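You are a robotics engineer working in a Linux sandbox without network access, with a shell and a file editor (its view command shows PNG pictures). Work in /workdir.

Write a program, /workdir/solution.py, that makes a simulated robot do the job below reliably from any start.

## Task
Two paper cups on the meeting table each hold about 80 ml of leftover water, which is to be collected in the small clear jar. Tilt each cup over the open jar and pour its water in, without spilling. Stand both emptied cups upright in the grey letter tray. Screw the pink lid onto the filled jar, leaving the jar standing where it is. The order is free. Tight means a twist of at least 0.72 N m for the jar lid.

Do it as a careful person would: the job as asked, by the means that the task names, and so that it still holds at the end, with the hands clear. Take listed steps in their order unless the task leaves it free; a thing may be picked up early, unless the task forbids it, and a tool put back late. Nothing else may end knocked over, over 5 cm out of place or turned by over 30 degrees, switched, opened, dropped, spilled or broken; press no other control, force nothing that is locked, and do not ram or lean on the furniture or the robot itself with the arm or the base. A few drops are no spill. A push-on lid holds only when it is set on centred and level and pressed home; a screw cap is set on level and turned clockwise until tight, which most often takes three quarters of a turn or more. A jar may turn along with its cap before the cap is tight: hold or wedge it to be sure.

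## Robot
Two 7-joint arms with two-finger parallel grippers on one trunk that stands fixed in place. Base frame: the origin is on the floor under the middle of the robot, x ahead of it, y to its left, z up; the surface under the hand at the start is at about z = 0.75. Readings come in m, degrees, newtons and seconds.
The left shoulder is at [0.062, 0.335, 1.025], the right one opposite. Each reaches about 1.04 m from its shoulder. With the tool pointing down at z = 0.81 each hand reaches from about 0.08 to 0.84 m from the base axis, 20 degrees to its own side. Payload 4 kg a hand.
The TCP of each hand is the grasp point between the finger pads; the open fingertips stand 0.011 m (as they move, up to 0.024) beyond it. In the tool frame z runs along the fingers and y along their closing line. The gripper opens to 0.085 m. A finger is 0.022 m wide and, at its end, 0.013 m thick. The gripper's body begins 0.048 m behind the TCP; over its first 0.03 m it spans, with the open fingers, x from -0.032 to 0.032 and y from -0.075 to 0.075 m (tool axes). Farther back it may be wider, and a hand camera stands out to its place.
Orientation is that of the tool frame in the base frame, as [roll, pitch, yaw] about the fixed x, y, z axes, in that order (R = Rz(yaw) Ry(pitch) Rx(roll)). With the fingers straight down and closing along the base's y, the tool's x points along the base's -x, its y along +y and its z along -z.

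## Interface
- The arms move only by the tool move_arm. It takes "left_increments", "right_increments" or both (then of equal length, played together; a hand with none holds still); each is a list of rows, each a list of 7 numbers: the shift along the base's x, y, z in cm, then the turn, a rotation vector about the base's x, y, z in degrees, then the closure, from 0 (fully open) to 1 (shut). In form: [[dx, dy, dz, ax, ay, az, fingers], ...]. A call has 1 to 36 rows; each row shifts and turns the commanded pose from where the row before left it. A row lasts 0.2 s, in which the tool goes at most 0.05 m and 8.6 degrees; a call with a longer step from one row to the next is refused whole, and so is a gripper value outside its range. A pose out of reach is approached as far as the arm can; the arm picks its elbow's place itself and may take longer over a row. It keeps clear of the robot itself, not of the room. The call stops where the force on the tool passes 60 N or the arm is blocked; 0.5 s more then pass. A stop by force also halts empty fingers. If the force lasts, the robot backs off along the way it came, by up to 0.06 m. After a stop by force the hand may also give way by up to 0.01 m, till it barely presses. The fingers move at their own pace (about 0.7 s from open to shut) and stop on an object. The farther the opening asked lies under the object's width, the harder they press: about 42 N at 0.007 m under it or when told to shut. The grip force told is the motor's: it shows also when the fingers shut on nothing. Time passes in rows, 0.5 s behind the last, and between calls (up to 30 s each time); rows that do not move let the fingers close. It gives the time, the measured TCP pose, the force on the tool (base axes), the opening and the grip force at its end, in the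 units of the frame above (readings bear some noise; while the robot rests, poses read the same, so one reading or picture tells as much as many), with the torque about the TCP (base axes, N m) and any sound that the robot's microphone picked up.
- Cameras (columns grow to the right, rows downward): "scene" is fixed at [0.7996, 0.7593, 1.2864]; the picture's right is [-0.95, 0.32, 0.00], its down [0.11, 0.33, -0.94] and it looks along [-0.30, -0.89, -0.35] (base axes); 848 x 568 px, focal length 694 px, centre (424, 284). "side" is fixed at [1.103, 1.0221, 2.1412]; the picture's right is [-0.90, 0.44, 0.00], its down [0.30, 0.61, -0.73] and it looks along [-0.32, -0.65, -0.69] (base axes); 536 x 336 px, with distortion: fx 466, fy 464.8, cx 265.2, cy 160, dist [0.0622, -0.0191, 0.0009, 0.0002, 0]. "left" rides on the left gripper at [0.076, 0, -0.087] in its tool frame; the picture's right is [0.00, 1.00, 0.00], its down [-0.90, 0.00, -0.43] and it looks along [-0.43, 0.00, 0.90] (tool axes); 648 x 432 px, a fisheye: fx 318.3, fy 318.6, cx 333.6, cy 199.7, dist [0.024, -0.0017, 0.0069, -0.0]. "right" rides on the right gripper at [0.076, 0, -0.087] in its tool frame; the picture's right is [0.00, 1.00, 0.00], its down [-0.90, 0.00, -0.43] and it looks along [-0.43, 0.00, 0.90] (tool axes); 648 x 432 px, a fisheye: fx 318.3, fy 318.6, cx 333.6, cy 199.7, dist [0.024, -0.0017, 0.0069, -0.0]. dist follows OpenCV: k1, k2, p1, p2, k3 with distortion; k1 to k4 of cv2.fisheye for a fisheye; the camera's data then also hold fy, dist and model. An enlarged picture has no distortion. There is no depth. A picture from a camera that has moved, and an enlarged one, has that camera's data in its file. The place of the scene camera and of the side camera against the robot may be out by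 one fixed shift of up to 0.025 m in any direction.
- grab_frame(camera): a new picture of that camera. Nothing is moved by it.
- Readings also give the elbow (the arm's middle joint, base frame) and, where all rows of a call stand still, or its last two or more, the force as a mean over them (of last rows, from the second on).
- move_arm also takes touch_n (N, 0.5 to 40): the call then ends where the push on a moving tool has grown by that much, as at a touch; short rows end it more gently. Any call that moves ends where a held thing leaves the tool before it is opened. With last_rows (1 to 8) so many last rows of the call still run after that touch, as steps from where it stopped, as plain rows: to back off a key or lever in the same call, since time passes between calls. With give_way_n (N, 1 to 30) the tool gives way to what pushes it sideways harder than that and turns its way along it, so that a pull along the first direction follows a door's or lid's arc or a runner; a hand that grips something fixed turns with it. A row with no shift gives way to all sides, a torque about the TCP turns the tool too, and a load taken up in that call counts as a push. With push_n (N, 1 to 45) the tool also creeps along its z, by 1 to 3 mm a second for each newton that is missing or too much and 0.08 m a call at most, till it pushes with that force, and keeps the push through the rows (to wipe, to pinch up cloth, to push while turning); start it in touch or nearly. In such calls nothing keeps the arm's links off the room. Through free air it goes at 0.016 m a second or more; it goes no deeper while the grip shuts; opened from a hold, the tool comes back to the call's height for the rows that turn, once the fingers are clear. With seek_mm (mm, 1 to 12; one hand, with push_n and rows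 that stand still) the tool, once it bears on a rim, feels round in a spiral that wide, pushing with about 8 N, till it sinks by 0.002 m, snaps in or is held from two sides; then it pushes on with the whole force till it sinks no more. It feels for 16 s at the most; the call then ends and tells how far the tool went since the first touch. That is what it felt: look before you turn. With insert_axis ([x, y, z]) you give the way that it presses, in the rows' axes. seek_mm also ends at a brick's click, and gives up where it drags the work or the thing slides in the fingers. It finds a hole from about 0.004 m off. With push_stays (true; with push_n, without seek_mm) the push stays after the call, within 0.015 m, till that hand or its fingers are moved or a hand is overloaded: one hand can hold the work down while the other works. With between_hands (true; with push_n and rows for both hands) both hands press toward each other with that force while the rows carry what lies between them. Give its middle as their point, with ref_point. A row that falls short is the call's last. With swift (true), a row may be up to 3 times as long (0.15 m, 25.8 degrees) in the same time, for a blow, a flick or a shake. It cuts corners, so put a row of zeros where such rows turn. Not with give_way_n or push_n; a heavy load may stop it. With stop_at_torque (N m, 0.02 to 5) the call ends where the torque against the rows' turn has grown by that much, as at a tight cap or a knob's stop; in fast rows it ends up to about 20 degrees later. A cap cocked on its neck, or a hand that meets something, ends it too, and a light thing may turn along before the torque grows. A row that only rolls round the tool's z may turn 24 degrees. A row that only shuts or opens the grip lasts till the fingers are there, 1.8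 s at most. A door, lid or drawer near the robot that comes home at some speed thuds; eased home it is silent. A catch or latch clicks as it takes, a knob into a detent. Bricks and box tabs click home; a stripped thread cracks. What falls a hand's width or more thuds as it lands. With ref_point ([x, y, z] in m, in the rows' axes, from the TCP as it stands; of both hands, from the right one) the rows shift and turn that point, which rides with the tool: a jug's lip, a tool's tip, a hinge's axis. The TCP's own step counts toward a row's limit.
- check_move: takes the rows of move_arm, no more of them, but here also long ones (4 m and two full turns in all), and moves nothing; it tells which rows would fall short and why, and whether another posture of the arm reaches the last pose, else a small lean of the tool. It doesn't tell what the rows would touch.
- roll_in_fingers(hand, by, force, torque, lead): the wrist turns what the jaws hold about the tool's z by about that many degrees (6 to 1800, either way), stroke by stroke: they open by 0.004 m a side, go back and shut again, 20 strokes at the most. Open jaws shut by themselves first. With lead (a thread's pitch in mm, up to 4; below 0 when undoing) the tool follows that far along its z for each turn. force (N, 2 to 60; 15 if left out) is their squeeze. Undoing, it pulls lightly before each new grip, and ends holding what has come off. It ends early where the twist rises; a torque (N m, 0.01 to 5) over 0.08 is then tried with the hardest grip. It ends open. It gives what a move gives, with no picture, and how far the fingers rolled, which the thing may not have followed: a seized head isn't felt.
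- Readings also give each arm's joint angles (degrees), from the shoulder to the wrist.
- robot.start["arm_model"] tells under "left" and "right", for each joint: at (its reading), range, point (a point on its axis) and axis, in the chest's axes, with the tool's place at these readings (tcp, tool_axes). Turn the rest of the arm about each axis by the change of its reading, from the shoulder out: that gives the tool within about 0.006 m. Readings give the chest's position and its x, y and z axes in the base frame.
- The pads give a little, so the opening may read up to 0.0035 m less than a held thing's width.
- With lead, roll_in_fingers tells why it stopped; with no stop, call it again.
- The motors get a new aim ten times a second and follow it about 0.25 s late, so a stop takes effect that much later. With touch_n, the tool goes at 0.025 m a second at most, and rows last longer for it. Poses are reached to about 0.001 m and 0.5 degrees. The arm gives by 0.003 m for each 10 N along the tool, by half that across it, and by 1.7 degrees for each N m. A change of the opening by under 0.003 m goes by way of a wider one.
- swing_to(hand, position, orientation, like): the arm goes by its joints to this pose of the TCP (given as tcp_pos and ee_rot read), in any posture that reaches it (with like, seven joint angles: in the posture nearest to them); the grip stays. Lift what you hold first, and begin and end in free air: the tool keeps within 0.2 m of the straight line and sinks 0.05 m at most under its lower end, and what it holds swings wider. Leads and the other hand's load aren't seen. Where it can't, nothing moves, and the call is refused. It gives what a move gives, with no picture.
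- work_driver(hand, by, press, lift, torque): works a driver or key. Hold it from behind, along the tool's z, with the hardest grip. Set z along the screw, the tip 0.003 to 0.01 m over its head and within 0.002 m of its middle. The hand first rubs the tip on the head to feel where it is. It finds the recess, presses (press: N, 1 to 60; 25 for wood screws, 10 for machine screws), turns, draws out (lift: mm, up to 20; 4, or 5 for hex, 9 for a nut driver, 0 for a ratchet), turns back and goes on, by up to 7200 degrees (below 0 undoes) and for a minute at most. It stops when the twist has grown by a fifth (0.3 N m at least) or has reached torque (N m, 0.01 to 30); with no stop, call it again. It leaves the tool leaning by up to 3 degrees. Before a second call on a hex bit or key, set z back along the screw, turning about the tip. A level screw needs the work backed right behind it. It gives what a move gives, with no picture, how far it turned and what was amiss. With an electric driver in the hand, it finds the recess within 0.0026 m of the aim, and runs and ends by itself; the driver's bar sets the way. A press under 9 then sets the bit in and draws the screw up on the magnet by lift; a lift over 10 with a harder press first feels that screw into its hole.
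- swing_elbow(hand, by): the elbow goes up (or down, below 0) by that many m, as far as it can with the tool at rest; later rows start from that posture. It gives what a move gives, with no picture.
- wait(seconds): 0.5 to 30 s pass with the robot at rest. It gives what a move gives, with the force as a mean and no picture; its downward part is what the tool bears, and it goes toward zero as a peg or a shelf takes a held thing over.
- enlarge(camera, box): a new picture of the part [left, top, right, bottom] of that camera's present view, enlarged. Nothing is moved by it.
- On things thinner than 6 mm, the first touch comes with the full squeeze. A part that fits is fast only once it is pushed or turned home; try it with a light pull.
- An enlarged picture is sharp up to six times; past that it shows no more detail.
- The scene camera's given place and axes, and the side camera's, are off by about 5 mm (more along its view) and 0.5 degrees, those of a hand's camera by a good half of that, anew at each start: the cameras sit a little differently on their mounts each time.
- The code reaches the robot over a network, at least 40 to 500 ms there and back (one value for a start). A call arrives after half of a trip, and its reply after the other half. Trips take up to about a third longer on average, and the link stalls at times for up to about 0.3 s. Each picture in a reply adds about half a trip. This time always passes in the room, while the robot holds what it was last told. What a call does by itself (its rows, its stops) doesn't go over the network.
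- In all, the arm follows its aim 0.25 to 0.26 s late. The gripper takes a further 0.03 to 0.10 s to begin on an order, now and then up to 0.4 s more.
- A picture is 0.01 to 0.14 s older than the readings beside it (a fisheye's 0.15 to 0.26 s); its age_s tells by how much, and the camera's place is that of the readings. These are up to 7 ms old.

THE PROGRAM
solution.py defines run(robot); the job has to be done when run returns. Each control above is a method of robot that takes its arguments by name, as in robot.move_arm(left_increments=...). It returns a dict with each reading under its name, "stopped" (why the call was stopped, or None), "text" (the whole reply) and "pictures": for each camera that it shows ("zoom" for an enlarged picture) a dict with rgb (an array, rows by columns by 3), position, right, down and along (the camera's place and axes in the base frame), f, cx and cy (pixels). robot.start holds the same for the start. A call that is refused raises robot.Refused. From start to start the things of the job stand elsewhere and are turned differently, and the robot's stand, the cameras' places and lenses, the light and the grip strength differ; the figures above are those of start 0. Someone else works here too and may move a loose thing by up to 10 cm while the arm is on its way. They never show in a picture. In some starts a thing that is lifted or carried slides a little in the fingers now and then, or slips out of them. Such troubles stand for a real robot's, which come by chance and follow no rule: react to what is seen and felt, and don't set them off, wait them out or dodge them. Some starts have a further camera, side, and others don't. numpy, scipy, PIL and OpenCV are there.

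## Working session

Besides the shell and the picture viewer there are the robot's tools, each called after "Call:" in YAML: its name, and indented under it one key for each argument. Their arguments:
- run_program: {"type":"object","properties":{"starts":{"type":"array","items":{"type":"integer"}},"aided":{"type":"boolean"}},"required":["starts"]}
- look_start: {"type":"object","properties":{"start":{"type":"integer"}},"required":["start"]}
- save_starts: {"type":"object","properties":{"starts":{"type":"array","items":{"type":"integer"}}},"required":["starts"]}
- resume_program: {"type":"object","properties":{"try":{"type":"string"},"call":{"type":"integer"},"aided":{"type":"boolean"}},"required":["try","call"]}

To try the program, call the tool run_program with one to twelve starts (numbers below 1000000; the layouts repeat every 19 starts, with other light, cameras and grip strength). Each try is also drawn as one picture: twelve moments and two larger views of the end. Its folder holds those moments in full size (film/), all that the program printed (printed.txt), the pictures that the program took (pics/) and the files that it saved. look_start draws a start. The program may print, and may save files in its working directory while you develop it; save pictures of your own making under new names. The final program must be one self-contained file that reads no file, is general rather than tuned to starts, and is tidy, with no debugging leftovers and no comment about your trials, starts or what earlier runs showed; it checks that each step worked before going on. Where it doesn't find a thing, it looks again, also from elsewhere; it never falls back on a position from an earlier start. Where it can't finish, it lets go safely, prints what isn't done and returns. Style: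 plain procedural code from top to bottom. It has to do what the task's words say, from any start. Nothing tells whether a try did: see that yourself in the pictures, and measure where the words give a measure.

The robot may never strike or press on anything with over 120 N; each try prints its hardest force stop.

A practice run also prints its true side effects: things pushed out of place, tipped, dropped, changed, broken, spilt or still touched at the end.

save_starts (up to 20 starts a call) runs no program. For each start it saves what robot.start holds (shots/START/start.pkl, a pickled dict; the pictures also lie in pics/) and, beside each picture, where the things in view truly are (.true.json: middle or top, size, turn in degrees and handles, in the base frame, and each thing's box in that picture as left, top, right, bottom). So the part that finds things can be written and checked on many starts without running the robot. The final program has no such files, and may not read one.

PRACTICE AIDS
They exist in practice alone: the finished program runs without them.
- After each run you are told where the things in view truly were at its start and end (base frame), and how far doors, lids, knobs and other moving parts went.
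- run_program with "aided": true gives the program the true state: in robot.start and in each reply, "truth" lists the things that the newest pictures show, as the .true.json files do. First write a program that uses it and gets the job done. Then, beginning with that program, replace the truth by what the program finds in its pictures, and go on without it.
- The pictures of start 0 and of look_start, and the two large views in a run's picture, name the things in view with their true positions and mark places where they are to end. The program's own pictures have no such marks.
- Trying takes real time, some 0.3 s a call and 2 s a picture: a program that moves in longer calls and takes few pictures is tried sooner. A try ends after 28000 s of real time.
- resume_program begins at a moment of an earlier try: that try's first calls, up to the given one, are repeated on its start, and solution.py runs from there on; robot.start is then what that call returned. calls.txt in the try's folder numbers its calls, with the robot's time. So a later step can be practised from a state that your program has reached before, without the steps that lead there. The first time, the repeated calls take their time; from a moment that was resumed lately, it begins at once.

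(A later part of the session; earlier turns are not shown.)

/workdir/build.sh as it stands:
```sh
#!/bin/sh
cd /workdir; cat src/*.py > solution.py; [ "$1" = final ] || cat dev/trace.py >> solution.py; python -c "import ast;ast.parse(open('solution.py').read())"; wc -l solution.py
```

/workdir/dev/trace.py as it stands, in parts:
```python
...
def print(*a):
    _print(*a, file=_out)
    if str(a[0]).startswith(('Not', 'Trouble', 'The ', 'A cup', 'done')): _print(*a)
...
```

```bash
cd /workdir; grep -h " hold " runs/0[345]*/trace.txt | grep -v "lid hold" | head -3; grep " hold " runs/0[345]*/trace.txt | grep -v "lid hold" | python3 -c "
import sys,re
for l in sys.stdin:
    m=re.search(r'fit (\S+) grip (\S+) (\S+)',l)
    if m and (float(m[3])<2.4 or float(m[1])<0.45): print(l.strip()[5:150])
" | head -60; grep -n "def find_held_cup" -A42 src/40_find.py
```

```text
88.8 hold left [ 3.6  0.2 -2.4] lean 12.4 fit 0.62 grip 0.0698 4.5
88.8 hold left [ 3.4  0.1 -2.3] lean 12.5 fit 0.63 grip 0.0698 4.5
95.0 hold left [ 3.7 -0.  -2.8] lean 12.5 fit 0.62 grip 0.0698 4.0
030_start9/trace.txt:90.5 hold right [  4.5  -0.2 -19.3] lean 14.9 fit 0.44 grip 0.0698 8.2
031_start10/trace.txt:303.2 hold left [-5.8 -0.3 -5.5] lean 27.5 fit 0.33 grip 0.0707 5.4
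031_start10/trace.txt:303.2 hold left [-5.7 -0.1 -5.6] lean 27.4 fit 0.33 grip 0.0707 5.4
031_start10/trace.txt:323.0 hold left [-3.5  0.1 -2.8] lean 26.1 fit 0.37 grip 0.0707 4.4
031_start10/trace.txt:328.2 hold left [-1.3 -0.8  2.1] lean 23.2 fit 0.34 grip 0.0703 3.7
031_start10/trace.txt:328.2 hold left [-1.3 -0.7  2.2] lean 23.2 fit 0.34 grip 0.0703 3.7
031_start10/trace.txt:337.8 hold left [-1.   0.3  1. ] lean 23.4 fit 0.41 grip 0.0699 3.6
031_start10/trace.txt:342.9 hold left [ 8.6 -1.   3.9] lean 16.2 fit 0.29 grip 0.0699 4.4
031_start13/trace.txt:320.4 hold left [  4.4   0.3 -12.6] lean 11.5 fit 0.44 grip 0.0706 7.6
031_start13/trace.txt:346.5 hold left [  4.8   0.2 -13.6] lean 11.3 fit 0.37 grip 0.0706 7.6
031_start13/trace.txt:351.6 hold left [  4.3   0.1 -12.8] lean 11.5 fit 0.43 grip 0.0706 7.6
031_start13/trace.txt:441.2 hold right [-1.4  0.3  0.8] lean 28.1 fit 0.31 grip 0.0703 5.3
031_start13/trace.txt:464.4 hold right [-2.5 -0.1  1.9] lean 27.4 fit 0.31 grip 0.0699 6.1
031_start13/trace.txt:529.5 hold left [0. 0. 0.] lean 14.0 fit 0.24 grip 0.0699 5.3
031_start13/trace.txt:529.5 hold left [0. 0. 0.] lean 14.0 fit 0.23 grip 0.0699 5.3
031_start13/trace.txt:529.5 hold left [0. 0. 0.] lean 14.0 fit 0.23 grip 0.0699 5.3
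031_start13/trace.txt:540.3 hold left [8.9 0.3 0.1] lean 23.5 fit 0.29 grip 0.0699 4.7
031_start13/trace.txt:540.3 hold left [9.5 0.4 0.2] lean 23.1 fit 0.29 grip 0.0699 4.7
031_start13/trace.txt:547.6 hold left [2.6 0.6 0.1] lean 26.6 fit 0.33 grip 0.0699 5.4
031_start13/trace.txt:553.3 hold left [ 1.8  0.5 -0.3] lean 27.9 fit 0.34 grip 0.0699 5.0
031_start7/trace.txt:419.5 hold right [9.4 0.  0.1] lean 23.3 fit 0.29 grip 0.0708 3.9
031_start7/trace.txt:452.8 hold right [ 0.9 -0.2  0.2] lean 28.0 fit 0.35 grip 0.0699 4.5
031_start7/trace.txt:477.1 hold right [-0.1 -0.   0.5] lean 26.1 fit 0.33 grip 0.0699 5.2
031_start8/trace.txt:243.6 hold right [0.6 0.3 0.3] lean 27.7 fit 0.29 grip 0.0698 4.2
031_start8/trace.txt:797.8 hold right [-4.1  0.5 -1.3] lean 22.7 fit 0.36 grip 0.0704 4.2
031_start8/trace.txt:797.8 hold right [ 1.4  0.1 -0.5] lean 18.8 fit 0.34 grip 0.0704 4.2
031_start8/trace.txt:805.0 hold right [-4.   0.6 -1.4] lean 22.9 fit 0.28 grip 0.0704 4.5
031_start8/trace.txt:815.1 hold right [-4.2  0.3 -1.5] lean 22.8 fit 0.38 grip 0.0704 4.2
033_start103/trace.txt:295.4 hold right [  4.    0.1 -25.1] lean 12.7 fit 0.43 grip 0.07 7.2
033_start103/trace.txt:468.0 hold left [ 2.4 -0.9 -8.6] lean 10.9 fit 0.4 grip 0.0706 7.6
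033_start103/trace.txt:468.0 hold left [ 2.3 -0.6 -9.3] lean 11.1 fit 0.36 grip 0.0706 7.6
033_start103/trace.txt:506.4 hold left [ 2.1 -0.4 -7.6] lean 10.9 fit 0.36 grip 0.0706 7.3
041_start1/trace.txt:640.5 hold right [ 2.1 -0.1  3.4] lean 29.2 fit 0.32 grip 0.0686 4.3
041_start1/trace.txt:640.5 hold right [ 1.9 -0.1  3.9] lean 28.0 fit 0.33 grip 0.0686 4.3
041_start1/trace.txt:655.7 hold right [0. 0. 0.] lean 14.0 fit 0.22 grip 0.0686 4.3
041_start1/trace.txt:655.7 hold right [0. 0. 0.] lean 14.0 fit 0.23 grip 0.0686 4.3
041_start1/trace.txt:664.4 hold right [ 2.1 -0.4  3.2] lean 30.9 fit 0.26 grip 0.0686 4.3
041_start1/trace.txt:664.4 hold right [ 2.1 -0.5  3.2] lean 31.0 fit 0.25 grip 0.0686 4.3
041_start1/trace.txt:672.8 hold right [0. 0. 0.] lean 14.0 fit 0.22 grip 0.0686 3.9
041_start1/trace.txt:672.8 hold right [0. 0. 0.] lean 14.0 fit 0.23 grip 0.0686 3.9
041_start1/trace.txt:680.9 hold right [ 2.3 -0.4  2.8] lean 31.2 fit 0.26 grip 0.0686 4.0
041_start1/trace.txt:680.9 hold right [ 2.3 -0.6  2.9] lean 30.9 fit 0.26 grip 0.0686 4.0
041_start1/trace.txt:688.8 hold right [0. 0. 0.] lean 14.0 fit 0.24 grip 0.0686 4.8
041_start1/trace.txt:688.8 hold right [0. 0. 0.] lean 14.0 fit 0.24 grip 0.0686 4.8
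041_start1/trace.txt:697.2 hold right [ 2.  -0.5  3.7] lean 29.4 fit 0.26 grip 0.0686 4.4
041_start1/trace.txt:697.2 hold right [ 2.1 -0.4  3.2] lean 30.8 fit 0.26 grip 0.0686 4.4
041_start1/trace.txt:705.8 hold right [0. 0. 0.] lean 14.0 fit 0.22 grip 0.0686 4.3
041_start1/trace.txt:705.8 hold right [0. 0. 0.] lean 14.0 fit 0.22 grip 0.0686 4.3
041_start1/trace.txt:714.0 hold right [ 2.3 -0.6  2.9] lean 30.9 fit 0.26 grip 0.0686 4.0
041_start1/trace.txt:720.4 hold right [0. 0. 0.] lean 14.0 fit 0.24 grip 0.0686 4.4
041_start15/trace.txt:502.2 hold left [ 1.6 -0.1 -2.5] lean 21.5 fit 0.42 grip 0.0703 4.6
041_start15/trace.txt:502.2 hold left [ 1.7 -0.3 -2.5] lean 21.4 fit 0.41 grip 0.0703 4.6
041_start15/trace.txt:517.5 hold left [ 1.5 -0.3 -2.6] lean 21.5 fit 0.38 grip 0.0703 4.9
041_start15/trace.txt:523.0 hold left [ 1.1  0.  -1.8] lean 21.6 fit 0.39 grip 0.0703 5.6
041_start5/trace.txt:372.6 hold right [-0.6 -0.5  0.7] lean 28.7 fit 0.26 grip 0.07 3.9
041_start5/trace.txt:372.6 hold right [0. 0. 0.] lean 14.0 fit 0.25 grip 0.07 3.9
041_start5/trace.txt:386.1 hold right [-0.6 -0.5  1. ] lean 28.2 fit 0.3 grip 0.07 4.4
041_start5/trace.txt:386.1 hold right [-0.7 -0.5  1. ] lean 28.6 fit 0.3 grip 0.07 4.4
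041_start5/trace.txt:396.3 hold right [-0.7 -0.1  1.2] lean 28.3 fit 0.26 grip 0.07 4.1
041_start5/trace.txt:402.2 hold right [15.6 -1.2 37.2] lean 6.0 fit 0.25 grip 0.07 3.8
108:def find_held_cup(view, expected, squeeze):
109-    """The middle of a held cup's rim and the cup's axis in the tool frame, near the expected ones, and the fit."""
110-    side, upright = view["axes"][:, 1], view["axes"] @ expected[1]
111-    ahead, pinch = np.cross(upright, side), view["tcp"] + view["axes"] @ expected[0] - (CUP_HEIGHT - CUP_GRIP) * upright
112-    heights = np.array([SLEEVE[1], BAND[1], BAND[0], SLEEVE[0]])[:, None]
113-
114-    def placed(rows):
115-        axis = upright * np.cos(np.radians(rows[:, 3:])) + ahead * np.sin(np.radians(rows[:, 3:]))
116-        return pinch + rows[:, :2] @ [ahead, side] + (CUP_HEIGHT - CUP_GRIP + rows[:, 2:3]) * axis, axis
117-
118-    def score(rows, width):
119-        middle, axis = placed(rows)
120-        rim = oval(middle - 0.0015 * axis, axis, side, CUP_RIM, squeeze)
121-        girths = oval(middle[:, None] - (CUP_HEIGHT - heights) * axis[:, None], axis[:, None], side,
122-                      CUP_FOOT + CUP_TAPER * heights[:, None], squeeze, 64)
123-        return (0.6 * ridges(view, "rough", rim, width + 0.0035, 0.4).mean(1) - np.abs(rows) @ [3, 0, 0, 0.001]
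124-                + steps(view, "tan", girths, width, 0.08).mean(2) @ [0.26, -0.12, 0.12, -0.1])
125-
126-    near = grid(np.linspace(-0.006, 0.018, 9), [0], np.linspace(-0.04, 0.05, 46), np.linspace(-20, 28, 13))
127-    best, fit = climb(score, near, [0.003, 0.001, 0.002, 3], 0.002)
128-    middle, axis = placed(best[None])
129-    return np.concatenate([middle - view["tcp"], axis]) @ view["axes"], fit
130-
131-
132-def tipped_axis(cups, height):
133-    """A point on the axis of tipped cups, and that axis, for rows of x, y, the mouth's azimuth and the tilt."""
134-    sin, cos = np.sin(np.radians(cups[..., 3:])), np.cos(np.radians(cups[..., 3:]))
135-    axis = sin * heading(cups[..., 2]) + cos * UP
136-    return at(cups, TRAY_FLOOR / 2) + (CUP_FOOT * sin + CUP_GRIP * cos) * UP + (height - CUP_GRIP) * axis, axis
137-
138-
139-def tipped_fit(view, cups, width):
140-    """A cup that lies or leans: the edges of its sleeve and band, the sleeve's flanks, and its rim."""
141-    heights = np.array([SLEEVE[1], BAND[1], BAND[0], SLEEVE[0], 0.08, 0.068, 0.038, 0.027, CUP_HEIGHT])[:, None]
142-    middles, axis = tipped_axis(cups[:, None], heights)
143-    side = unit(np.cross(axis, view["position"] - middles))
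144-    girths = oval(middles, axis, side, CUP_FOOT + CUP_TAPER * heights[:, None], 0, 88)
145-    flanks = np.stack([girths[:, 4:8, -1], girths[:, 7:3:-1, 0]], 1)
146-    return (steps(view, "tan", girths[:, :4, 3:-3:2], width, 0.08).mean(2) @ [0.2, -0.12, 0.12, -0.16]
147-            + 0.25 * steps(view, "tan", flanks, width, 0.08).mean((1, 2))
148-            + 0.15 * edges(view, girths[:, 8, ::2], width, 0.3).mean(1))
149-
150-
```

```bash
cd /workdir; head -3 runs/043_start13/moves.txt | cut -c1-300; cat > /tmp/st2.py <<'E'
import glob,re,numpy as np
A=[];B=[]
for f in glob.glob('runs/0[345]*/moves.txt'):
    for l in open(f):
        m=re.search(r'F \[[^\]]*\] (\S+) (\S+) \[',l)
        if m:
            g,F=float(m[1]),float(m[2])
            (A if g>0.083 else B).append((F,g,f,l))
a=np.array([x[0] for x in A]); print(len(a), np.histogram(a,[-1,0.05,.15,.25,.35,.45,.55,.7,1,2,100])[0])
for x in B:
    if 0.05<x[1]<0.0695 and 0.15<x[0]<1.3: print(x[2][5:20],x[3][:12],x[1],x[0],x[3][x[3].rfind("] 0.0"):][14:130].strip())
E
python3 /tmp/st2.py | head -60
```

```text
9.4 left 0 rows [0.4502, 0.3598, 1.2002] elbow [0.1438, 0.3442, 1.4369] [-5.5, 11.7, -1.2, 64.8, 0.2, 103.4, 4.5] F [-1.0, 0.6, -0.6] 0.085 0.1 []
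17.2 right 0 rows [0.4497, -0.3598, 1.1996] elbow [0.1458, -0.3432, 1.4356] [-5.1, 11.7, -0.5, 65.0, -0.1, 103.3, 4.5] F [-0.2, 0.0, 0.0] 0.0851 0.0 []
21.1 left 0 rows [0.5682, 0.3847, 0.9839] elbow [0.1881, 0.3578, 1.4263] [-9.0, 18.1, -1.4, 100.2, -3.3, 42.1, 9.7] F [-0.5, 0.3, -0.4] 0.085 0.1 []
5087 [2401 2354  317   11    0    2    0    1    1    0]
046_start2/move 219.3 right  0.0677 1.1 ]
046_start2/move 222.9 right  0.0677 0.4 ]
046_start2/move 226.7 right  0.0677 0.4 ]
046_start2/move 229.0 right  0.0677 0.5 ]
046_start2/move 238.5 right  0.0677 0.7 ]
046_start2/move 240.9 right  0.0677 0.6 ]
046_start2/move 243.3 right  0.0677 0.2 ]
046_start2/move 246.0 right  0.0677 1.0 ]
046_start2/move 248.8 right  0.0677 0.7 ]
046_start2/move 259.6 right  0.0677 0.9 ]
048_start2/move 215.7 right  0.0677 0.2 ]
048_start2/move 217.2 right  0.0677 0.7 ]
048_start2/move 218.6 right  0.0677 0.6 ]
048_start2/move 220.0 right  0.0677 0.2 ]
048_start2/move 221.4 right  0.0677 1.0 ]
048_start2/move 227.8 right  0.0677 0.6 ]
048_start2/move 229.1 right  0.0677 0.5 ]
048_start2/move 230.5 right  0.0677 1.0 ]
048_start2/move 231.9 right  0.0677 0.3 ]
048_start2/move 233.3 right  0.0677 0.8 ]
048_start2/move 234.7 right  0.068 0.3 
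048_start2/move 237.5 right  0.0674 0.8 ]
048_start2/move 238.9 right  0.0674 1.2 ]
048_start2/move 240.4 right  0.0674 0.3 ]
048_start2/move 241.8 right  0.0674 0.5 ]
048_start2/move 244.6 right  0.0674 0.3 ]
048_start2/move 245.9 right  0.0674 0.4 ]
048_start2/move 247.3 right  0.0674 0.2 ]
048_start2/move 248.6 right  0.0674 0.8 ]
048_start2/move 250.6 right  0.0674 1.0 ]
048_start2/move 254.1 right  0.0674 0.6 ]
048_start2/move 255.5 right  0.0674 0.7 ]
048_start2/move 256.8 right  0.0674 0.8 ]
048_start2/move 258.2 right  0.0674 0.3 ]
048_start2/move 259.4 right  0.0674 0.7 ]
048_start2/move 260.7 right  0.0674 0.9 ]
048_start2/move 262.0 right  0.0674 0.5 ]
048_start2/move 264.0 right  0.0674 0.6 ]
048_start2/move 267.2 right  0.0674 0.8 ]
048_start2/move 268.4 right  0.0674 0.2 ]
048_start2/move 269.6 right  0.0674 0.5 ]
048_start2/move 273.2 right  0.0674 0.2 ]
048_start2/move 274.6 right  0.0674 1.1 ]
031_start18/mov 229.4 right  0.0656 1.1 ]
031_start18/mov 601.2 right  0.0685 1.0 ]
031_start18/mov 603.2 right  0.0685 1.0 ]
031_start18/mov 604.8 right  0.0685 0.8 ]
031_start18/mov 606.7 right  0.0685 1.1 'stopped (right hand): the held thing left the tool; the commanded pose is now the measured one']
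031_start18/mov 607.9 right  0.0685 1.0 ]
031_start18/mov 609.5 right  0.0685 0.9 ]
031_start18/mov 612.0 right  0.0685 0.9 ]
042_start13/mov 149.3 right  0.0687 1.0 ]
030_start9/move 175.7 right  0.0686 0.8 ]
047_start2/move 216.4 right  0.0658 0.2 'heard: thud', 'stopped in row 3 (right hand): the held thing left the tool; the commanded pose is now the measured
041_start2/move 203.1 right  0.0687 1.1 ]
041_start2/move 205.0 right  0.0661 0.9 ]
031_start13/mov 222.6 right  0.0682 0.2 ]
031_start13/mov 227.0 right  0.0645 1.2 'stopped in row 3 (right hand): the held thing left the tool; the commanded pose is now the measured one']
031_start13/mov 231.0 right  0.0645 0.9 ]
```

```bash
cd /workdir; ./build.sh; python3 -c "import ast;ast.parse(open('solution.py').read())" && echo ok
```

```text
1663 solution.py
ok
```

Call:
run_program:
  starts: [246,13,239,9,18,8]

```text
start 246: the program ran to its end; ended at 435 s after 203 calls; force stops 0; side effects: none; picture: runs/060_start246/film.png
truly, at the start (base frame, m): paper cup middle [0.384, 0.012, 0.806], turned 64.0 degrees; plastic jar middle [0.503, 0.018, 0.796], turned 93.0 degrees; letter tray top [0.834, 0.028, 0.754], turned 114.0 degrees; paper cup middle [0.591, -0.41, 0.806], turned -60.0 degrees; jar lid middle [0.42, -0.15, 0.757], turned -90.0 degrees
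truly, at the end (base frame, m): paper cup middle [0.904, 0.071, 0.81], turned -5.0 degrees; plastic jar middle [0.5, 0.021, 0.796], turned 81.0 degrees; letter tray top [0.834, 0.028, 0.754], turned 114.0 degrees; paper cup middle [0.796, -0.023, 0.81], turned -38.0 degrees
truly, parts that move: cable box lid turns from 0 (shut) to 105 (open) degrees: -0 at the start, -0 to -0 on the way, -0 at the end
A cup is poured out: it got 1.03 N lighter.
A cup is poured out: it got 0.91 N lighter.
The lid is tight: it took a twist of 1.37 N m after 282 degrees.
The job is done.

start 13: the program ran to its end; ended at 444 s after 200 calls; force stops 0; side effects: none; picture: runs/060_start13/film.png
truly, at the start (base frame, m): paper cup middle [0.605, 0.272, 0.806], turned -143.0 degrees; plastic jar middle [0.763, 0.092, 0.796], turned 32.0 degrees; letter tray top [0.912, -0.177, 0.754], turned 78.0 degrees; paper cup middle [0.789, -0.401, 0.806], turned 98.0 degrees; jar lid middle [0.62, -0.05, 0.757], turned -90.0 degrees
truly, at the end (base frame, m): paper cup middle [0.972, -0.204, 0.81], turned 132.0 degrees; plastic jar middle [0.762, 0.095, 0.796], turned 31.0 degrees; letter tray top [0.912, -0.177, 0.754], turned 78.0 degrees; paper cup middle [0.863, -0.138, 0.81], turned 121.0 degrees
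truly, parts that move: cable box lid turns from 0 (shut) to 105 (open) degrees: -0 at the start, -0 to -0 on the way, -0 at the end
A cup is poured out: it got 0.61 N lighter.
A cup is poured out: it got 0.81 N lighter.
The lid is tight: it took a twist of 1.10 N m after 267 degrees.
The job is done.

start 239: the program ran to its end; ended at 426 s after 198 calls; force stops 0; side effects: none; picture: runs/060_start239/film.png
truly, at the start (base frame, m): paper cup middle [0.675, 0.185, 0.806], turned 55.0 degrees; plastic jar middle [0.65, -0.176, 0.796], turned -91.0 degrees; letter tray top [1.034, 0.148, 0.754], turned 69.0 degrees; paper cup middle [0.787, -0.311, 0.806], turned 137.0 degrees; jar lid middle [0.62, -0.05, 0.757], turned -90.0 degrees
truly, at the end (base frame, m): paper cup middle [0.961, 0.229, 0.81], turned 77.0 degrees; plastic jar middle [0.649, -0.176, 0.796], turned -92.0 degrees; letter tray top [1.034, 0.148, 0.754], turned 69.0 degrees; paper cup middle [0.912, 0.118, 0.81], turned 152.0 degrees
truly, parts that move: cable box lid turns from 0 (shut) to 105 (open) degrees: -0 at the start, -0 to -0 on the way, -0 at the end
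A cup is poured out: it got 0.75 N lighter.
A cup is poured out: it got 0.97 N lighter.
The lid is tight: it took a twist of 1.13 N m after 267 degrees.
The job is done.

start 9: the program ran to its end; ended at 474 s after 216 calls; force stops 0; side effects: none; picture: runs/060_start9/film.png
truly, at the start (base frame, m): paper cup middle [0.625, 0.376, 0.806], turned -168.0 degrees; plastic jar middle [0.67, 0.054, 0.796], turned -9.0 degrees; letter tray top [0.987, -0.087, 0.754], turned -78.0 degrees; paper cup middle [0.657, -0.313, 0.806], turned -122.0 degrees; jar lid middle [0.57, -0.1, 0.757], turned -90.0 degrees
truly, at the end (base frame, m): paper cup middle [1.024, -0.07, 0.81], turned 156.0 degrees; plastic jar middle [0.669, 0.053, 0.796], turned -12.0 degrees; letter tray top [0.987, -0.087, 0.754], turned -78.0 degrees; paper cup middle [0.899, -0.113, 0.81], turned -89.0 degrees
truly, parts that move: cable box lid turns from 0 (shut) to 105 (open) degrees: -0 at the start, -0 to -0 on the way, -0 at the end
A cup is poured out: it got 0.85 N lighter.
A cup is poured out: it got 0.89 N lighter.
The lid is tight: it took a twist of 1.28 N m after 272 degrees.
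The job is done.

start 18: the program ran to its end; ended at 437 s after 198 calls; force stops 0; side effects: none; picture: runs/060_start18/film.png
truly, at the start (base frame, m): paper cup middle [0.384, 0.012, 0.806], turned 64.0 degrees; plastic jar middle [0.503, 0.018, 0.796], turned 93.0 degrees; letter tray top [0.834, 0.028, 0.754], turned 114.0 degrees; paper cup middle [0.591, -0.41, 0.806], turned -60.0 degrees; jar lid middle [0.42, -0.15, 0.757], turned -90.0 degrees
truly, at the end (base frame, m): paper cup middle [0.906, 0.068, 0.81], turned -6.0 degrees; plastic jar middle [0.501, 0.017, 0.796], turned 92.0 degrees; letter tray top [0.834, 0.028, 0.754], turned 114.0 degrees; paper cup middle [0.796, -0.025, 0.81], turned -40.0 degrees
truly, parts that move: cable box lid turns from 0 (shut) to 105 (open) degrees: -0 at the start, -0 to -0 on the way, -0 at the end
A cup is poured out: it got 0.65 N lighter.
A cup is poured out: it got 0.66 N lighter.
The lid is tight: it took a twist of 1.09 N m after 267 degrees.
The job is done.

start 8: the program ran to its end; ended at 417 s after 202 calls; force stops 0; side effects: none; picture: runs/060_start8/film.png
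truly, at the start (base frame, m): paper cup middle [0.604, 0.142, 0.806], turned -137.0 degrees; plastic jar middle [0.466, -0.259, 0.796], turned -59.0 degrees; letter tray top [0.907, -0.326, 0.754], turned -146.0 degrees; paper cup middle [0.411, -0.474, 0.806], turned -165.0 degrees; jar lid middle [0.37, -0.2, 0.757], turned -90.0 degrees
truly, at the end (base frame, m): paper cup middle [0.96, -0.384, 0.81], turned -153.0 degrees; plastic jar middle [0.466, -0.256, 0.796], turned -72.0 degrees; letter tray top [0.907, -0.326, 0.754], turned -146.0 degrees; paper cup middle [0.864, -0.241, 0.81], turned -140.0 degrees; jar lid middle [0.466, -0.256, 0.839], turned 142.0 degrees
truly, parts that move: cable box lid turns from 0 (shut) to 105 (open) degrees: -0 at the start, -0 to -0 on the way, -0 at the end
A cup is poured out: it got 0.87 N lighter.
A cup is poured out: it got 0.89 N lighter.
The lid is tight: it took a twist of 1.23 N m after 282 degrees.
The job is done.
```

```bash
cd /workdir; grep " hold " runs/060*/trace.txt | grep -v "lid hold" | python3 -c "
import sys,re
for l in sys.stdin:
    m=re.search(r'fit (\S+) grip (\S+) (\S+)',l)
    if m and (float(m[3])<3 or float(m[3])>6.5): print(l.strip()[5:150])
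"; grep -h STOP runs/060*/trace.txt | cut -c1-110 | sort -k4,8 | awk '{$1="";print}' | cut -c1-70 | sort | uniq -c
```

```text
060_start246/trace.txt:146.4 hold right [ 6.  -0.1  0.4] lean 12.1 fit 0.7 grip 0.0697 2.9
060_start246/trace.txt:146.4 hold right [ 5.9 -0.   0.5] lean 12.1 fit 0.7 grip 0.0697 2.9
060_start8/trace.txt:132.0 hold left [ 7.6 -0.1  8.1] lean 10.0 fit 0.73 grip 0.0695 2.8
060_start8/trace.txt:132.0 hold left [ 7.6 -0.1  8.1] lean 10.0 fit 0.74 grip 0.0695 2.8
060_start8/trace.txt:149.3 hold left [ 9.9 -0.2 10.6] lean 7.9 fit 0.77 grip 0.0692 2.3
060_start8/trace.txt:154.6 hold left [10.1 -0.4 10.3] lean 7.9 fit 0.71 grip 0.0692 2.2
      1  STOP left stopped in row 1 (left hand): the force on the tool changed
      1  STOP left stopped in row 10 (left hand): the force on the tool change
      4  STOP left stopped in row 11 (left hand): the force on the tool change
      2  STOP left stopped in row 6 (left hand): the torque grew by the amount
      2  STOP left stopped in row 9 (left hand): the force on the tool changed
      4  STOP right stopped in row 10 (right hand): the force on the tool chan
      4  STOP right stopped in row 11 (right hand): the force on the tool chan
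      1  STOP right stopped in row 12 (right hand): the force on the tool chan
      1  STOP right stopped in row 16 (right hand): the force on the tool chan
      4  STOP right stopped in row 19 (right hand): the torque grew by the amo
      1  STOP right stopped in row 8 (right hand): the force on the tool chang
```

```bash
cd /workdir; ./build.sh final; awk 'length>120' solution.py | wc -l; cp solution.py final_v5.py; cp -r src src_v12; python3 -m pyflakes solution.py 2>&1 | head; diff final_v4.py final_v5.py | wc -l
```

```text
1565 solution.py
0
python3.13: No module named pyflakes
38
```

Call:
run_program:
  starts: [252,253,254,255,256,257,258,259,260,261,262,263]

```text
start 252: the program ran to its end; ended at 437 s after 200 calls; force stops 0; side effects: none; picture: runs/061_start252/film.png
truly, at the start (base frame, m): paper cup middle [0.887, 0.24, 0.806], turned -132.0 degrees; plastic jar middle [0.801, -0.172, 0.796], turned 102.0 degrees; letter tray top [1.084, -0.12, 0.754], turned -74.0 degrees; paper cup middle [0.695, -0.345, 0.806], turned -6.0 degrees
truly, at the end (base frame, m): paper cup middle [0.961, -0.084, 0.81], turned -147.0 degrees; plastic jar middle [0.8, -0.171, 0.796], turned 99.0 degrees; letter tray top [1.083, -0.118, 0.754], turned -75.0 degrees; paper cup middle [1.029, -0.184, 0.81], turned 48.0 degrees
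truly, parts that move: cable box lid turns from 0 (shut) to 105 (open) degrees: -0 at the start, -0 to -0 on the way, -0 at the end; white pen button slides from 0 (shut) to 5 (open) mm: -0 at the start, -0 to -0 on the way, -0 at the end
A cup is poured out: it got 0.93 N lighter.
A cup is poured out: it got 0.79 N lighter.
The lid is tight: it took a twist of 1.12 N m after 271 degrees.
The job is done.

start 253: the program ran to its end; ended at 432 s after 201 calls; force stops 0; side effects: none; picture: runs/061_start253/film.png
truly, at the start (base frame, m): paper cup middle [0.732, 0.199, 0.806], turned -143.0 degrees; plastic jar middle [0.556, 0.047, 0.796], turned 161.0 degrees; letter tray top [1.012, -0.191, 0.754], turned -73.0 degrees; paper cup middle [0.644, -0.409, 0.806], turned -161.0 degrees; jar lid middle [0.62, -0.1, 0.757], turned -90.0 degrees
truly, at the end (base frame, m): paper cup middle [1.056, -0.208, 0.81], turned -145.0 degrees; plastic jar middle [0.555, 0.05, 0.796], turned 146.0 degrees; letter tray top [1.012, -0.191, 0.754], turned -73.0 degrees; paper cup middle [0.925, -0.227, 0.81], turned -107.0 degrees
truly, parts that move: cable box lid turns from 0 (shut) to 105 (open) degrees: -0 at the start, -0 to -0 on the way, -0 at the end
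A cup is poured out: it got 0.84 N lighter.
A cup is poured out: it got 0.85 N lighter.
The lid is tight: it took a twist of 1.22 N m after 283 degrees.
The job is done.

start 254: the program ran to its end; ended at 462 s after 204 calls; force stops 0; side effects: none; picture: runs/061_start254/film.png
truly, at the start (base frame, m): paper cup middle [0.546, 0.25, 0.806], turned 20.0 degrees; plastic jar middle [0.524, -0.166, 0.796], turned -159.0 degrees; letter tray top [0.821, 0.094, 0.754], turned -147.0 degrees; paper cup middle [0.506, -0.325, 0.806], turned 51.0 degrees; jar lid middle [0.42, -0.15, 0.757], turned -90.0 degrees
truly, at the end (base frame, m): paper cup middle [0.885, 0.049, 0.81], turned 24.0 degrees; plastic jar middle [0.523, -0.166, 0.796], turned -160.0 degrees; letter tray top [0.821, 0.094, 0.754], turned -147.0 degrees; paper cup middle [0.784, 0.17, 0.81], turned 36.0 degrees
truly, parts that move: cable box lid turns from 0 (shut) to 105 (open) degrees: -0 at the start, -0 to -0 on the way, -0 at the end; white pen button slides from 0 (shut) to 5 (open) mm: -0 at the start, -0 to -0 on the way, -0 at the end
A cup is poured out: it got 0.61 N lighter.
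A cup is poured out: it got 0.72 N lighter.
The lid is tight: it took a twist of 1.15 N m after 267 degrees.
The job is done.

start 255: the program ran to its end; ended at 531 s after 215 calls; force stops 0; side effects: none; picture: runs/061_start255/film.png
truly, at the start (base frame, m): paper cup middle [0.604, 0.142, 0.806], turned -137.0 degrees; plastic jar middle [0.466, -0.259, 0.796], turned -58.0 degrees; letter tray top [0.907, -0.326, 0.754], turned -146.0 degrees; paper cup middle [0.411, -0.474, 0.806], turned -165.0 degrees; jar lid middle [0.37, -0.2, 0.757], turned -90.0 degrees
truly, at the end (base frame, m): paper cup middle [0.991, -0.356, 0.81], turned -142.0 degrees; plastic jar middle [0.464, -0.255, 0.796], turned -72.0 degrees; letter tray top [0.907, -0.326, 0.754], turned -146.0 degrees; paper cup middle [0.864, -0.24, 0.81], turned -145.0 degrees; jar lid middle [0.464, -0.255, 0.839], turned 142.0 degrees
truly, parts that move: cable box lid turns from 0 (shut) to 105 (open) degrees: -0 at the start, -0 to -0 on the way, -0 at the end
A cup is poured out: it got 0.92 N lighter.
A cup is poured out: it got 0.87 N lighter.
The lid is tight: it took a twist of 1.30 N m after 283 degrees.
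The job is done.

start 256: the program ran to its end; ended at 464 s after 199 calls; force stops 0; side effects: none; picture: runs/061_start256/film.png
truly, at the start (base frame, m): paper cup middle [0.625, 0.376, 0.806], turned -168.0 degrees; plastic jar middle [0.67, 0.054, 0.796], turned -9.0 degrees; letter tray top [0.987, -0.087, 0.754], turned -78.0 degrees; paper cup middle [0.657, -0.313, 0.806], turned -122.0 degrees; jar lid middle [0.57, -0.1, 0.757], turned -90.0 degrees
truly, at the end (base frame, m): paper cup middle [1.023, -0.068, 0.81], turned 158.0 degrees; plastic jar middle [0.67, 0.052, 0.796], turned -14.0 degrees; letter tray top [0.987, -0.087, 0.754], turned -78.0 degrees; paper cup middle [0.897, -0.115, 0.81], turned -92.0 degrees
truly, parts that move: cable box lid turns from 0 (shut) to 105 (open) degrees: -0 at the start, -0 to -0 on the way, -0 at the end
A cup is poured out: it got 0.74 N lighter.
A cup is poured out: it got 0.91 N lighter.
The lid is tight: it took a twist of 1.11 N m after 271 degrees.
The job is done.

start 257: the program ran to its end; ended at 439 s after 196 calls; force stops 0; side effects: none; picture: runs/061_start257/film.png
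truly, at the start (base frame, m): paper cup middle [0.619, 0.263, 0.806], turned 141.0 degrees; plastic jar middle [0.619, -0.099, 0.796], turned 0.0 degrees; letter tray top [0.855, -0.271, 0.754], turned -109.0 degrees; paper cup middle [0.558, -0.457, 0.806], turned 162.0 degrees; jar lid middle [0.42, -0.15, 0.757], turned -90.0 degrees
truly, at the end (base frame, m): paper cup middle [0.92, -0.262, 0.81], turned 96.0 degrees; plastic jar middle [0.619, -0.1, 0.796], turned -1.0 degrees; letter tray top [0.855, -0.271, 0.754], turned -109.0 degrees; paper cup middle [0.779, -0.276, 0.81], turned -167.0 degrees
truly, parts that move: cable box lid turns from 0 (shut) to 105 (open) degrees: -0 at the start, -0 to -0 on the way, -0 at the end
A cup is poured out: it got 0.81 N lighter.
A cup is poured out: it got 0.64 N lighter.
The lid is tight: it took a twist of 1.16 N m after 268 degrees.
The job is done.

start 258: the program ran to its end; ended at 384 s after 198 calls; force stops 0; side effects: none; picture: runs/061_start258/film.png
truly, at the start (base frame, m): paper cup middle [0.675, 0.185, 0.806], turned 55.0 degrees; plastic jar middle [0.65, -0.176, 0.796], turned -91.0 degrees; letter tray top [1.034, 0.148, 0.754], turned 69.0 degrees; paper cup middle [0.787, -0.311, 0.806], turned 137.0 degrees; jar lid middle [0.62, -0.05, 0.757], turned -90.0 degrees
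truly, at the end (base frame, m): paper cup middle [0.962, 0.228, 0.81], turned 86.0 degrees; plastic jar middle [0.649, -0.176, 0.796], turned -92.0 degrees; letter tray top [1.034, 0.148, 0.754], turned 69.0 degrees; paper cup middle [0.922, 0.118, 0.81], turned 142.0 degrees
truly, parts that move: cable box lid turns from 0 (shut) to 105 (open) degrees: -0 at the start, -0 to -0 on the way, -0 at the end
A cup is poured out: it got 0.90 N lighter.
A cup is poured out: it got 0.84 N lighter.
The lid is tight: it took a twist of 1.11 N m after 266 degrees.
The job is done.

start 259: the program ran to its end; ended at 449 s after 193 calls; force stops 0; side effects: none; picture: runs/061_start259/film.png
truly, at the start (base frame, m): paper cup middle [0.747, 0.293, 0.806], turned 41.0 degrees; plastic jar middle [0.674, 0.0, 0.796], turned -156.0 degrees; letter tray top [0.985, -0.072, 0.754], turned -107.0 degrees; paper cup middle [0.774, -0.319, 0.806], turned -36.0 degrees; jar lid middle [0.57, -0.1, 0.757], turned -90.0 degrees
truly, at the end (base frame, m): paper cup middle [1.027, -0.091, 0.81], turned 2.0 degrees; plastic jar middle [0.675, -0.001, 0.796], turned -156.0 degrees; letter tray top [0.985, -0.072, 0.754], turned -107.0 degrees; paper cup middle [0.927, -0.019, 0.81], turned -50.0 degrees
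truly, parts that move: cable box lid turns from 0 (shut) to 105 (open) degrees: -0 at the start, -0 to -0 on the way, -0 at the end
A cup is poured out: it got 0.68 N lighter.
A cup is poured out: it got 0.66 N lighter.
The lid is tight: it took a twist of 1.09 N m after 267 degrees.
The job is done.

start 260: the program ran to its end; ended at 427 s after 197 calls; force stops 0; side effects: none; picture: runs/061_start260/film.png
truly, at the start (base frame, m): paper cup middle [0.605, 0.272, 0.806], turned -143.0 degrees; plastic jar middle [0.763, 0.092, 0.796], turned 32.0 degrees; letter tray top [0.912, -0.177, 0.754], turned 78.0 degrees; paper cup middle [0.789, -0.401, 0.806], turned 98.0 degrees; jar lid middle [0.62, -0.05, 0.757], turned -90.0 degrees
truly, at the end (base frame, m): paper cup middle [0.993, -0.199, 0.81], turned 155.0 degrees; plastic jar middle [0.763, 0.093, 0.796], turned 31.0 degrees; letter tray top [0.912, -0.177, 0.754], turned 78.0 degrees; paper cup middle [0.863, -0.134, 0.81], turned 121.0 degrees
truly, parts that move: cable box lid turns from 0 (shut) to 105 (open) degrees: -0 at the start, -0 to -0 on the way, -0 at the end
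A cup is poured out: it got 0.74 N lighter.
A cup is poured out: it got 0.75 N lighter.
The lid is tight: it took a twist of 1.13 N m after 267 degrees.
The job is done.

start 261: the program ran to its end; ended at 448 s after 203 calls; force stops 0; side effects: none; picture: runs/061_start261/film.png
truly, at the start (base frame, m): paper cup middle [0.684, 0.421, 0.806], turned 45.0 degrees; plastic jar middle [0.782, -0.081, 0.796], turned -163.0 degrees; letter tray top [0.972, 0.029, 0.754], turned -179.0 degrees; paper cup middle [0.615, -0.402, 0.806], turned -34.0 degrees; jar lid middle [0.62, -0.05, 0.757], turned -90.0 degrees
truly, at the end (base frame, m): paper cup middle [0.981, -0.004, 0.81], turned -27.0 degrees; plastic jar middle [0.778, -0.079, 0.796], turned -172.0 degrees; letter tray top [0.972, 0.029, 0.754], turned -179.0 degrees; paper cup middle [1.028, 0.127, 0.81], turned 12.0 degrees
truly, parts that move: cable box lid turns from 0 (shut) to 105 (open) degrees: -0 at the start, -0 to -0 on the way, -0 at the end; side chair seat turns from 0 (shut) to 360 (open) degrees: -0 at the start, -0 to -0 on the way, -0 at the end
A cup is poured out: it got 0.84 N lighter.
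A cup is poured out: it got 0.69 N lighter.
The lid is tight: it took a twist of 1.10 N m after 280 degrees.
The job is done.

start 262: the program ran to its end; ended at 501 s after 232 calls; force stops 0; side effects: none; picture: runs/061_start262/film.png
truly, at the start (base frame, m): paper cup middle [0.262, 0.533, 0.806], turned -123.0 degrees; plastic jar middle [0.543, 0.362, 0.796], turned -60.0 degrees; letter tray top [0.585, 0.866, 0.754], turned -162.0 degrees; paper cup middle [0.81, 0.326, 0.806], turned -16.0 degrees; jar lid middle [0.438, 0.438, 0.757], turned -45.0 degrees
truly, at the end (base frame, m): paper cup middle [0.63, 0.826, 0.81], turned 167.0 degrees; plastic jar middle [0.542, 0.362, 0.796], turned -61.0 degrees; letter tray top [0.585, 0.866, 0.754], turned -161.0 degrees; paper cup middle [0.584, 0.976, 0.81], turned 30.0 degrees; jar lid middle [0.542, 0.362, 0.839], turned -163.0 degrees
truly, parts that move: cable box lid turns from 0 (shut) to 105 (open) degrees: -0 at the start, -0 to -0 on the way, -0 at the end; white pen button slides from 0 (shut) to 5 (open) mm: -0 at the start, -0 to -0 on the way, -0 at the end
A cup is poured out: it got 0.66 N lighter.
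A cup is poured out: it got 0.67 N lighter.
The lid is tight: it took a twist of 1.15 N m after 267 degrees.
The job is done.

start 263: the program ran to its end; ended at 482 s after 210 calls; force stops 0; side effects: none; picture: runs/061_start263/film.png
truly, at the start (base frame, m): paper cup middle [0.378, 0.82, 0.806], turned -28.0 degrees; plastic jar middle [0.512, 0.324, 0.796], turned -26.0 degrees; letter tray top [0.611, 0.583, 0.754], turned 51.0 degrees; paper cup middle [0.835, 0.329, 0.806], turned 91.0 degrees; jar lid middle [0.438, 0.438, 0.757], turned -45.0 degrees
truly, at the end (base frame, m): paper cup middle [0.575, 0.653, 0.81], turned -36.0 degrees; plastic jar middle [0.51, 0.327, 0.796], turned -38.0 degrees; letter tray top [0.611, 0.583, 0.754], turned 51.0 degrees; paper cup middle [0.711, 0.541, 0.81], turned 51.0 degrees; jar lid middle [0.51, 0.327, 0.839], turned -178.0 degrees
truly, parts that move: cable box lid turns from 0 (shut) to 105 (open) degrees: -0 at the start, -0 to -0 on the way, -0 at the end
A cup is poured out: it got 0.90 N lighter.
A cup is poured out: it got 0.53 N lighter.
The lid is tight: it took a twist of 1.13 N m after 281 degrees.
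The job is done.
```

View /workdir/runs/061_start263/film.png

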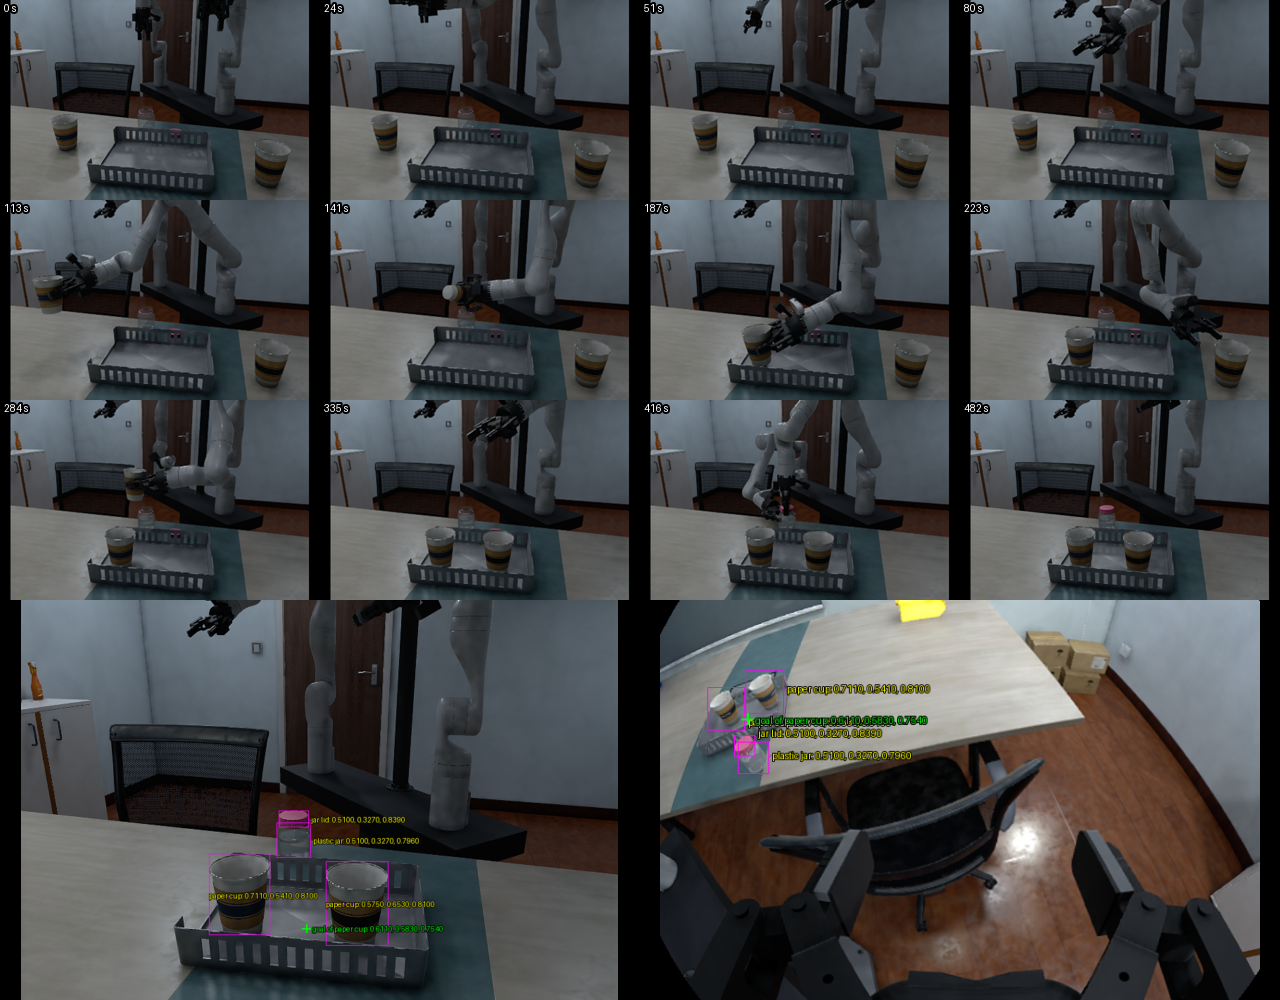

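```bash
cd /workdir; ls runs/061_start263 runs/061_start263/film
```

```text
runs/061_start263:
calls.txt
film
film.png
pics
printed.txt
solution.py

runs/061_start263/film:
00_0s.png
01_24s.png
02_51s.png
03_80s.png
04_113s.png
05_141s.png
06_187s.png
07_223s.png
08_284s.png
09_335s.png
10_416s.png
11_482s.png
```

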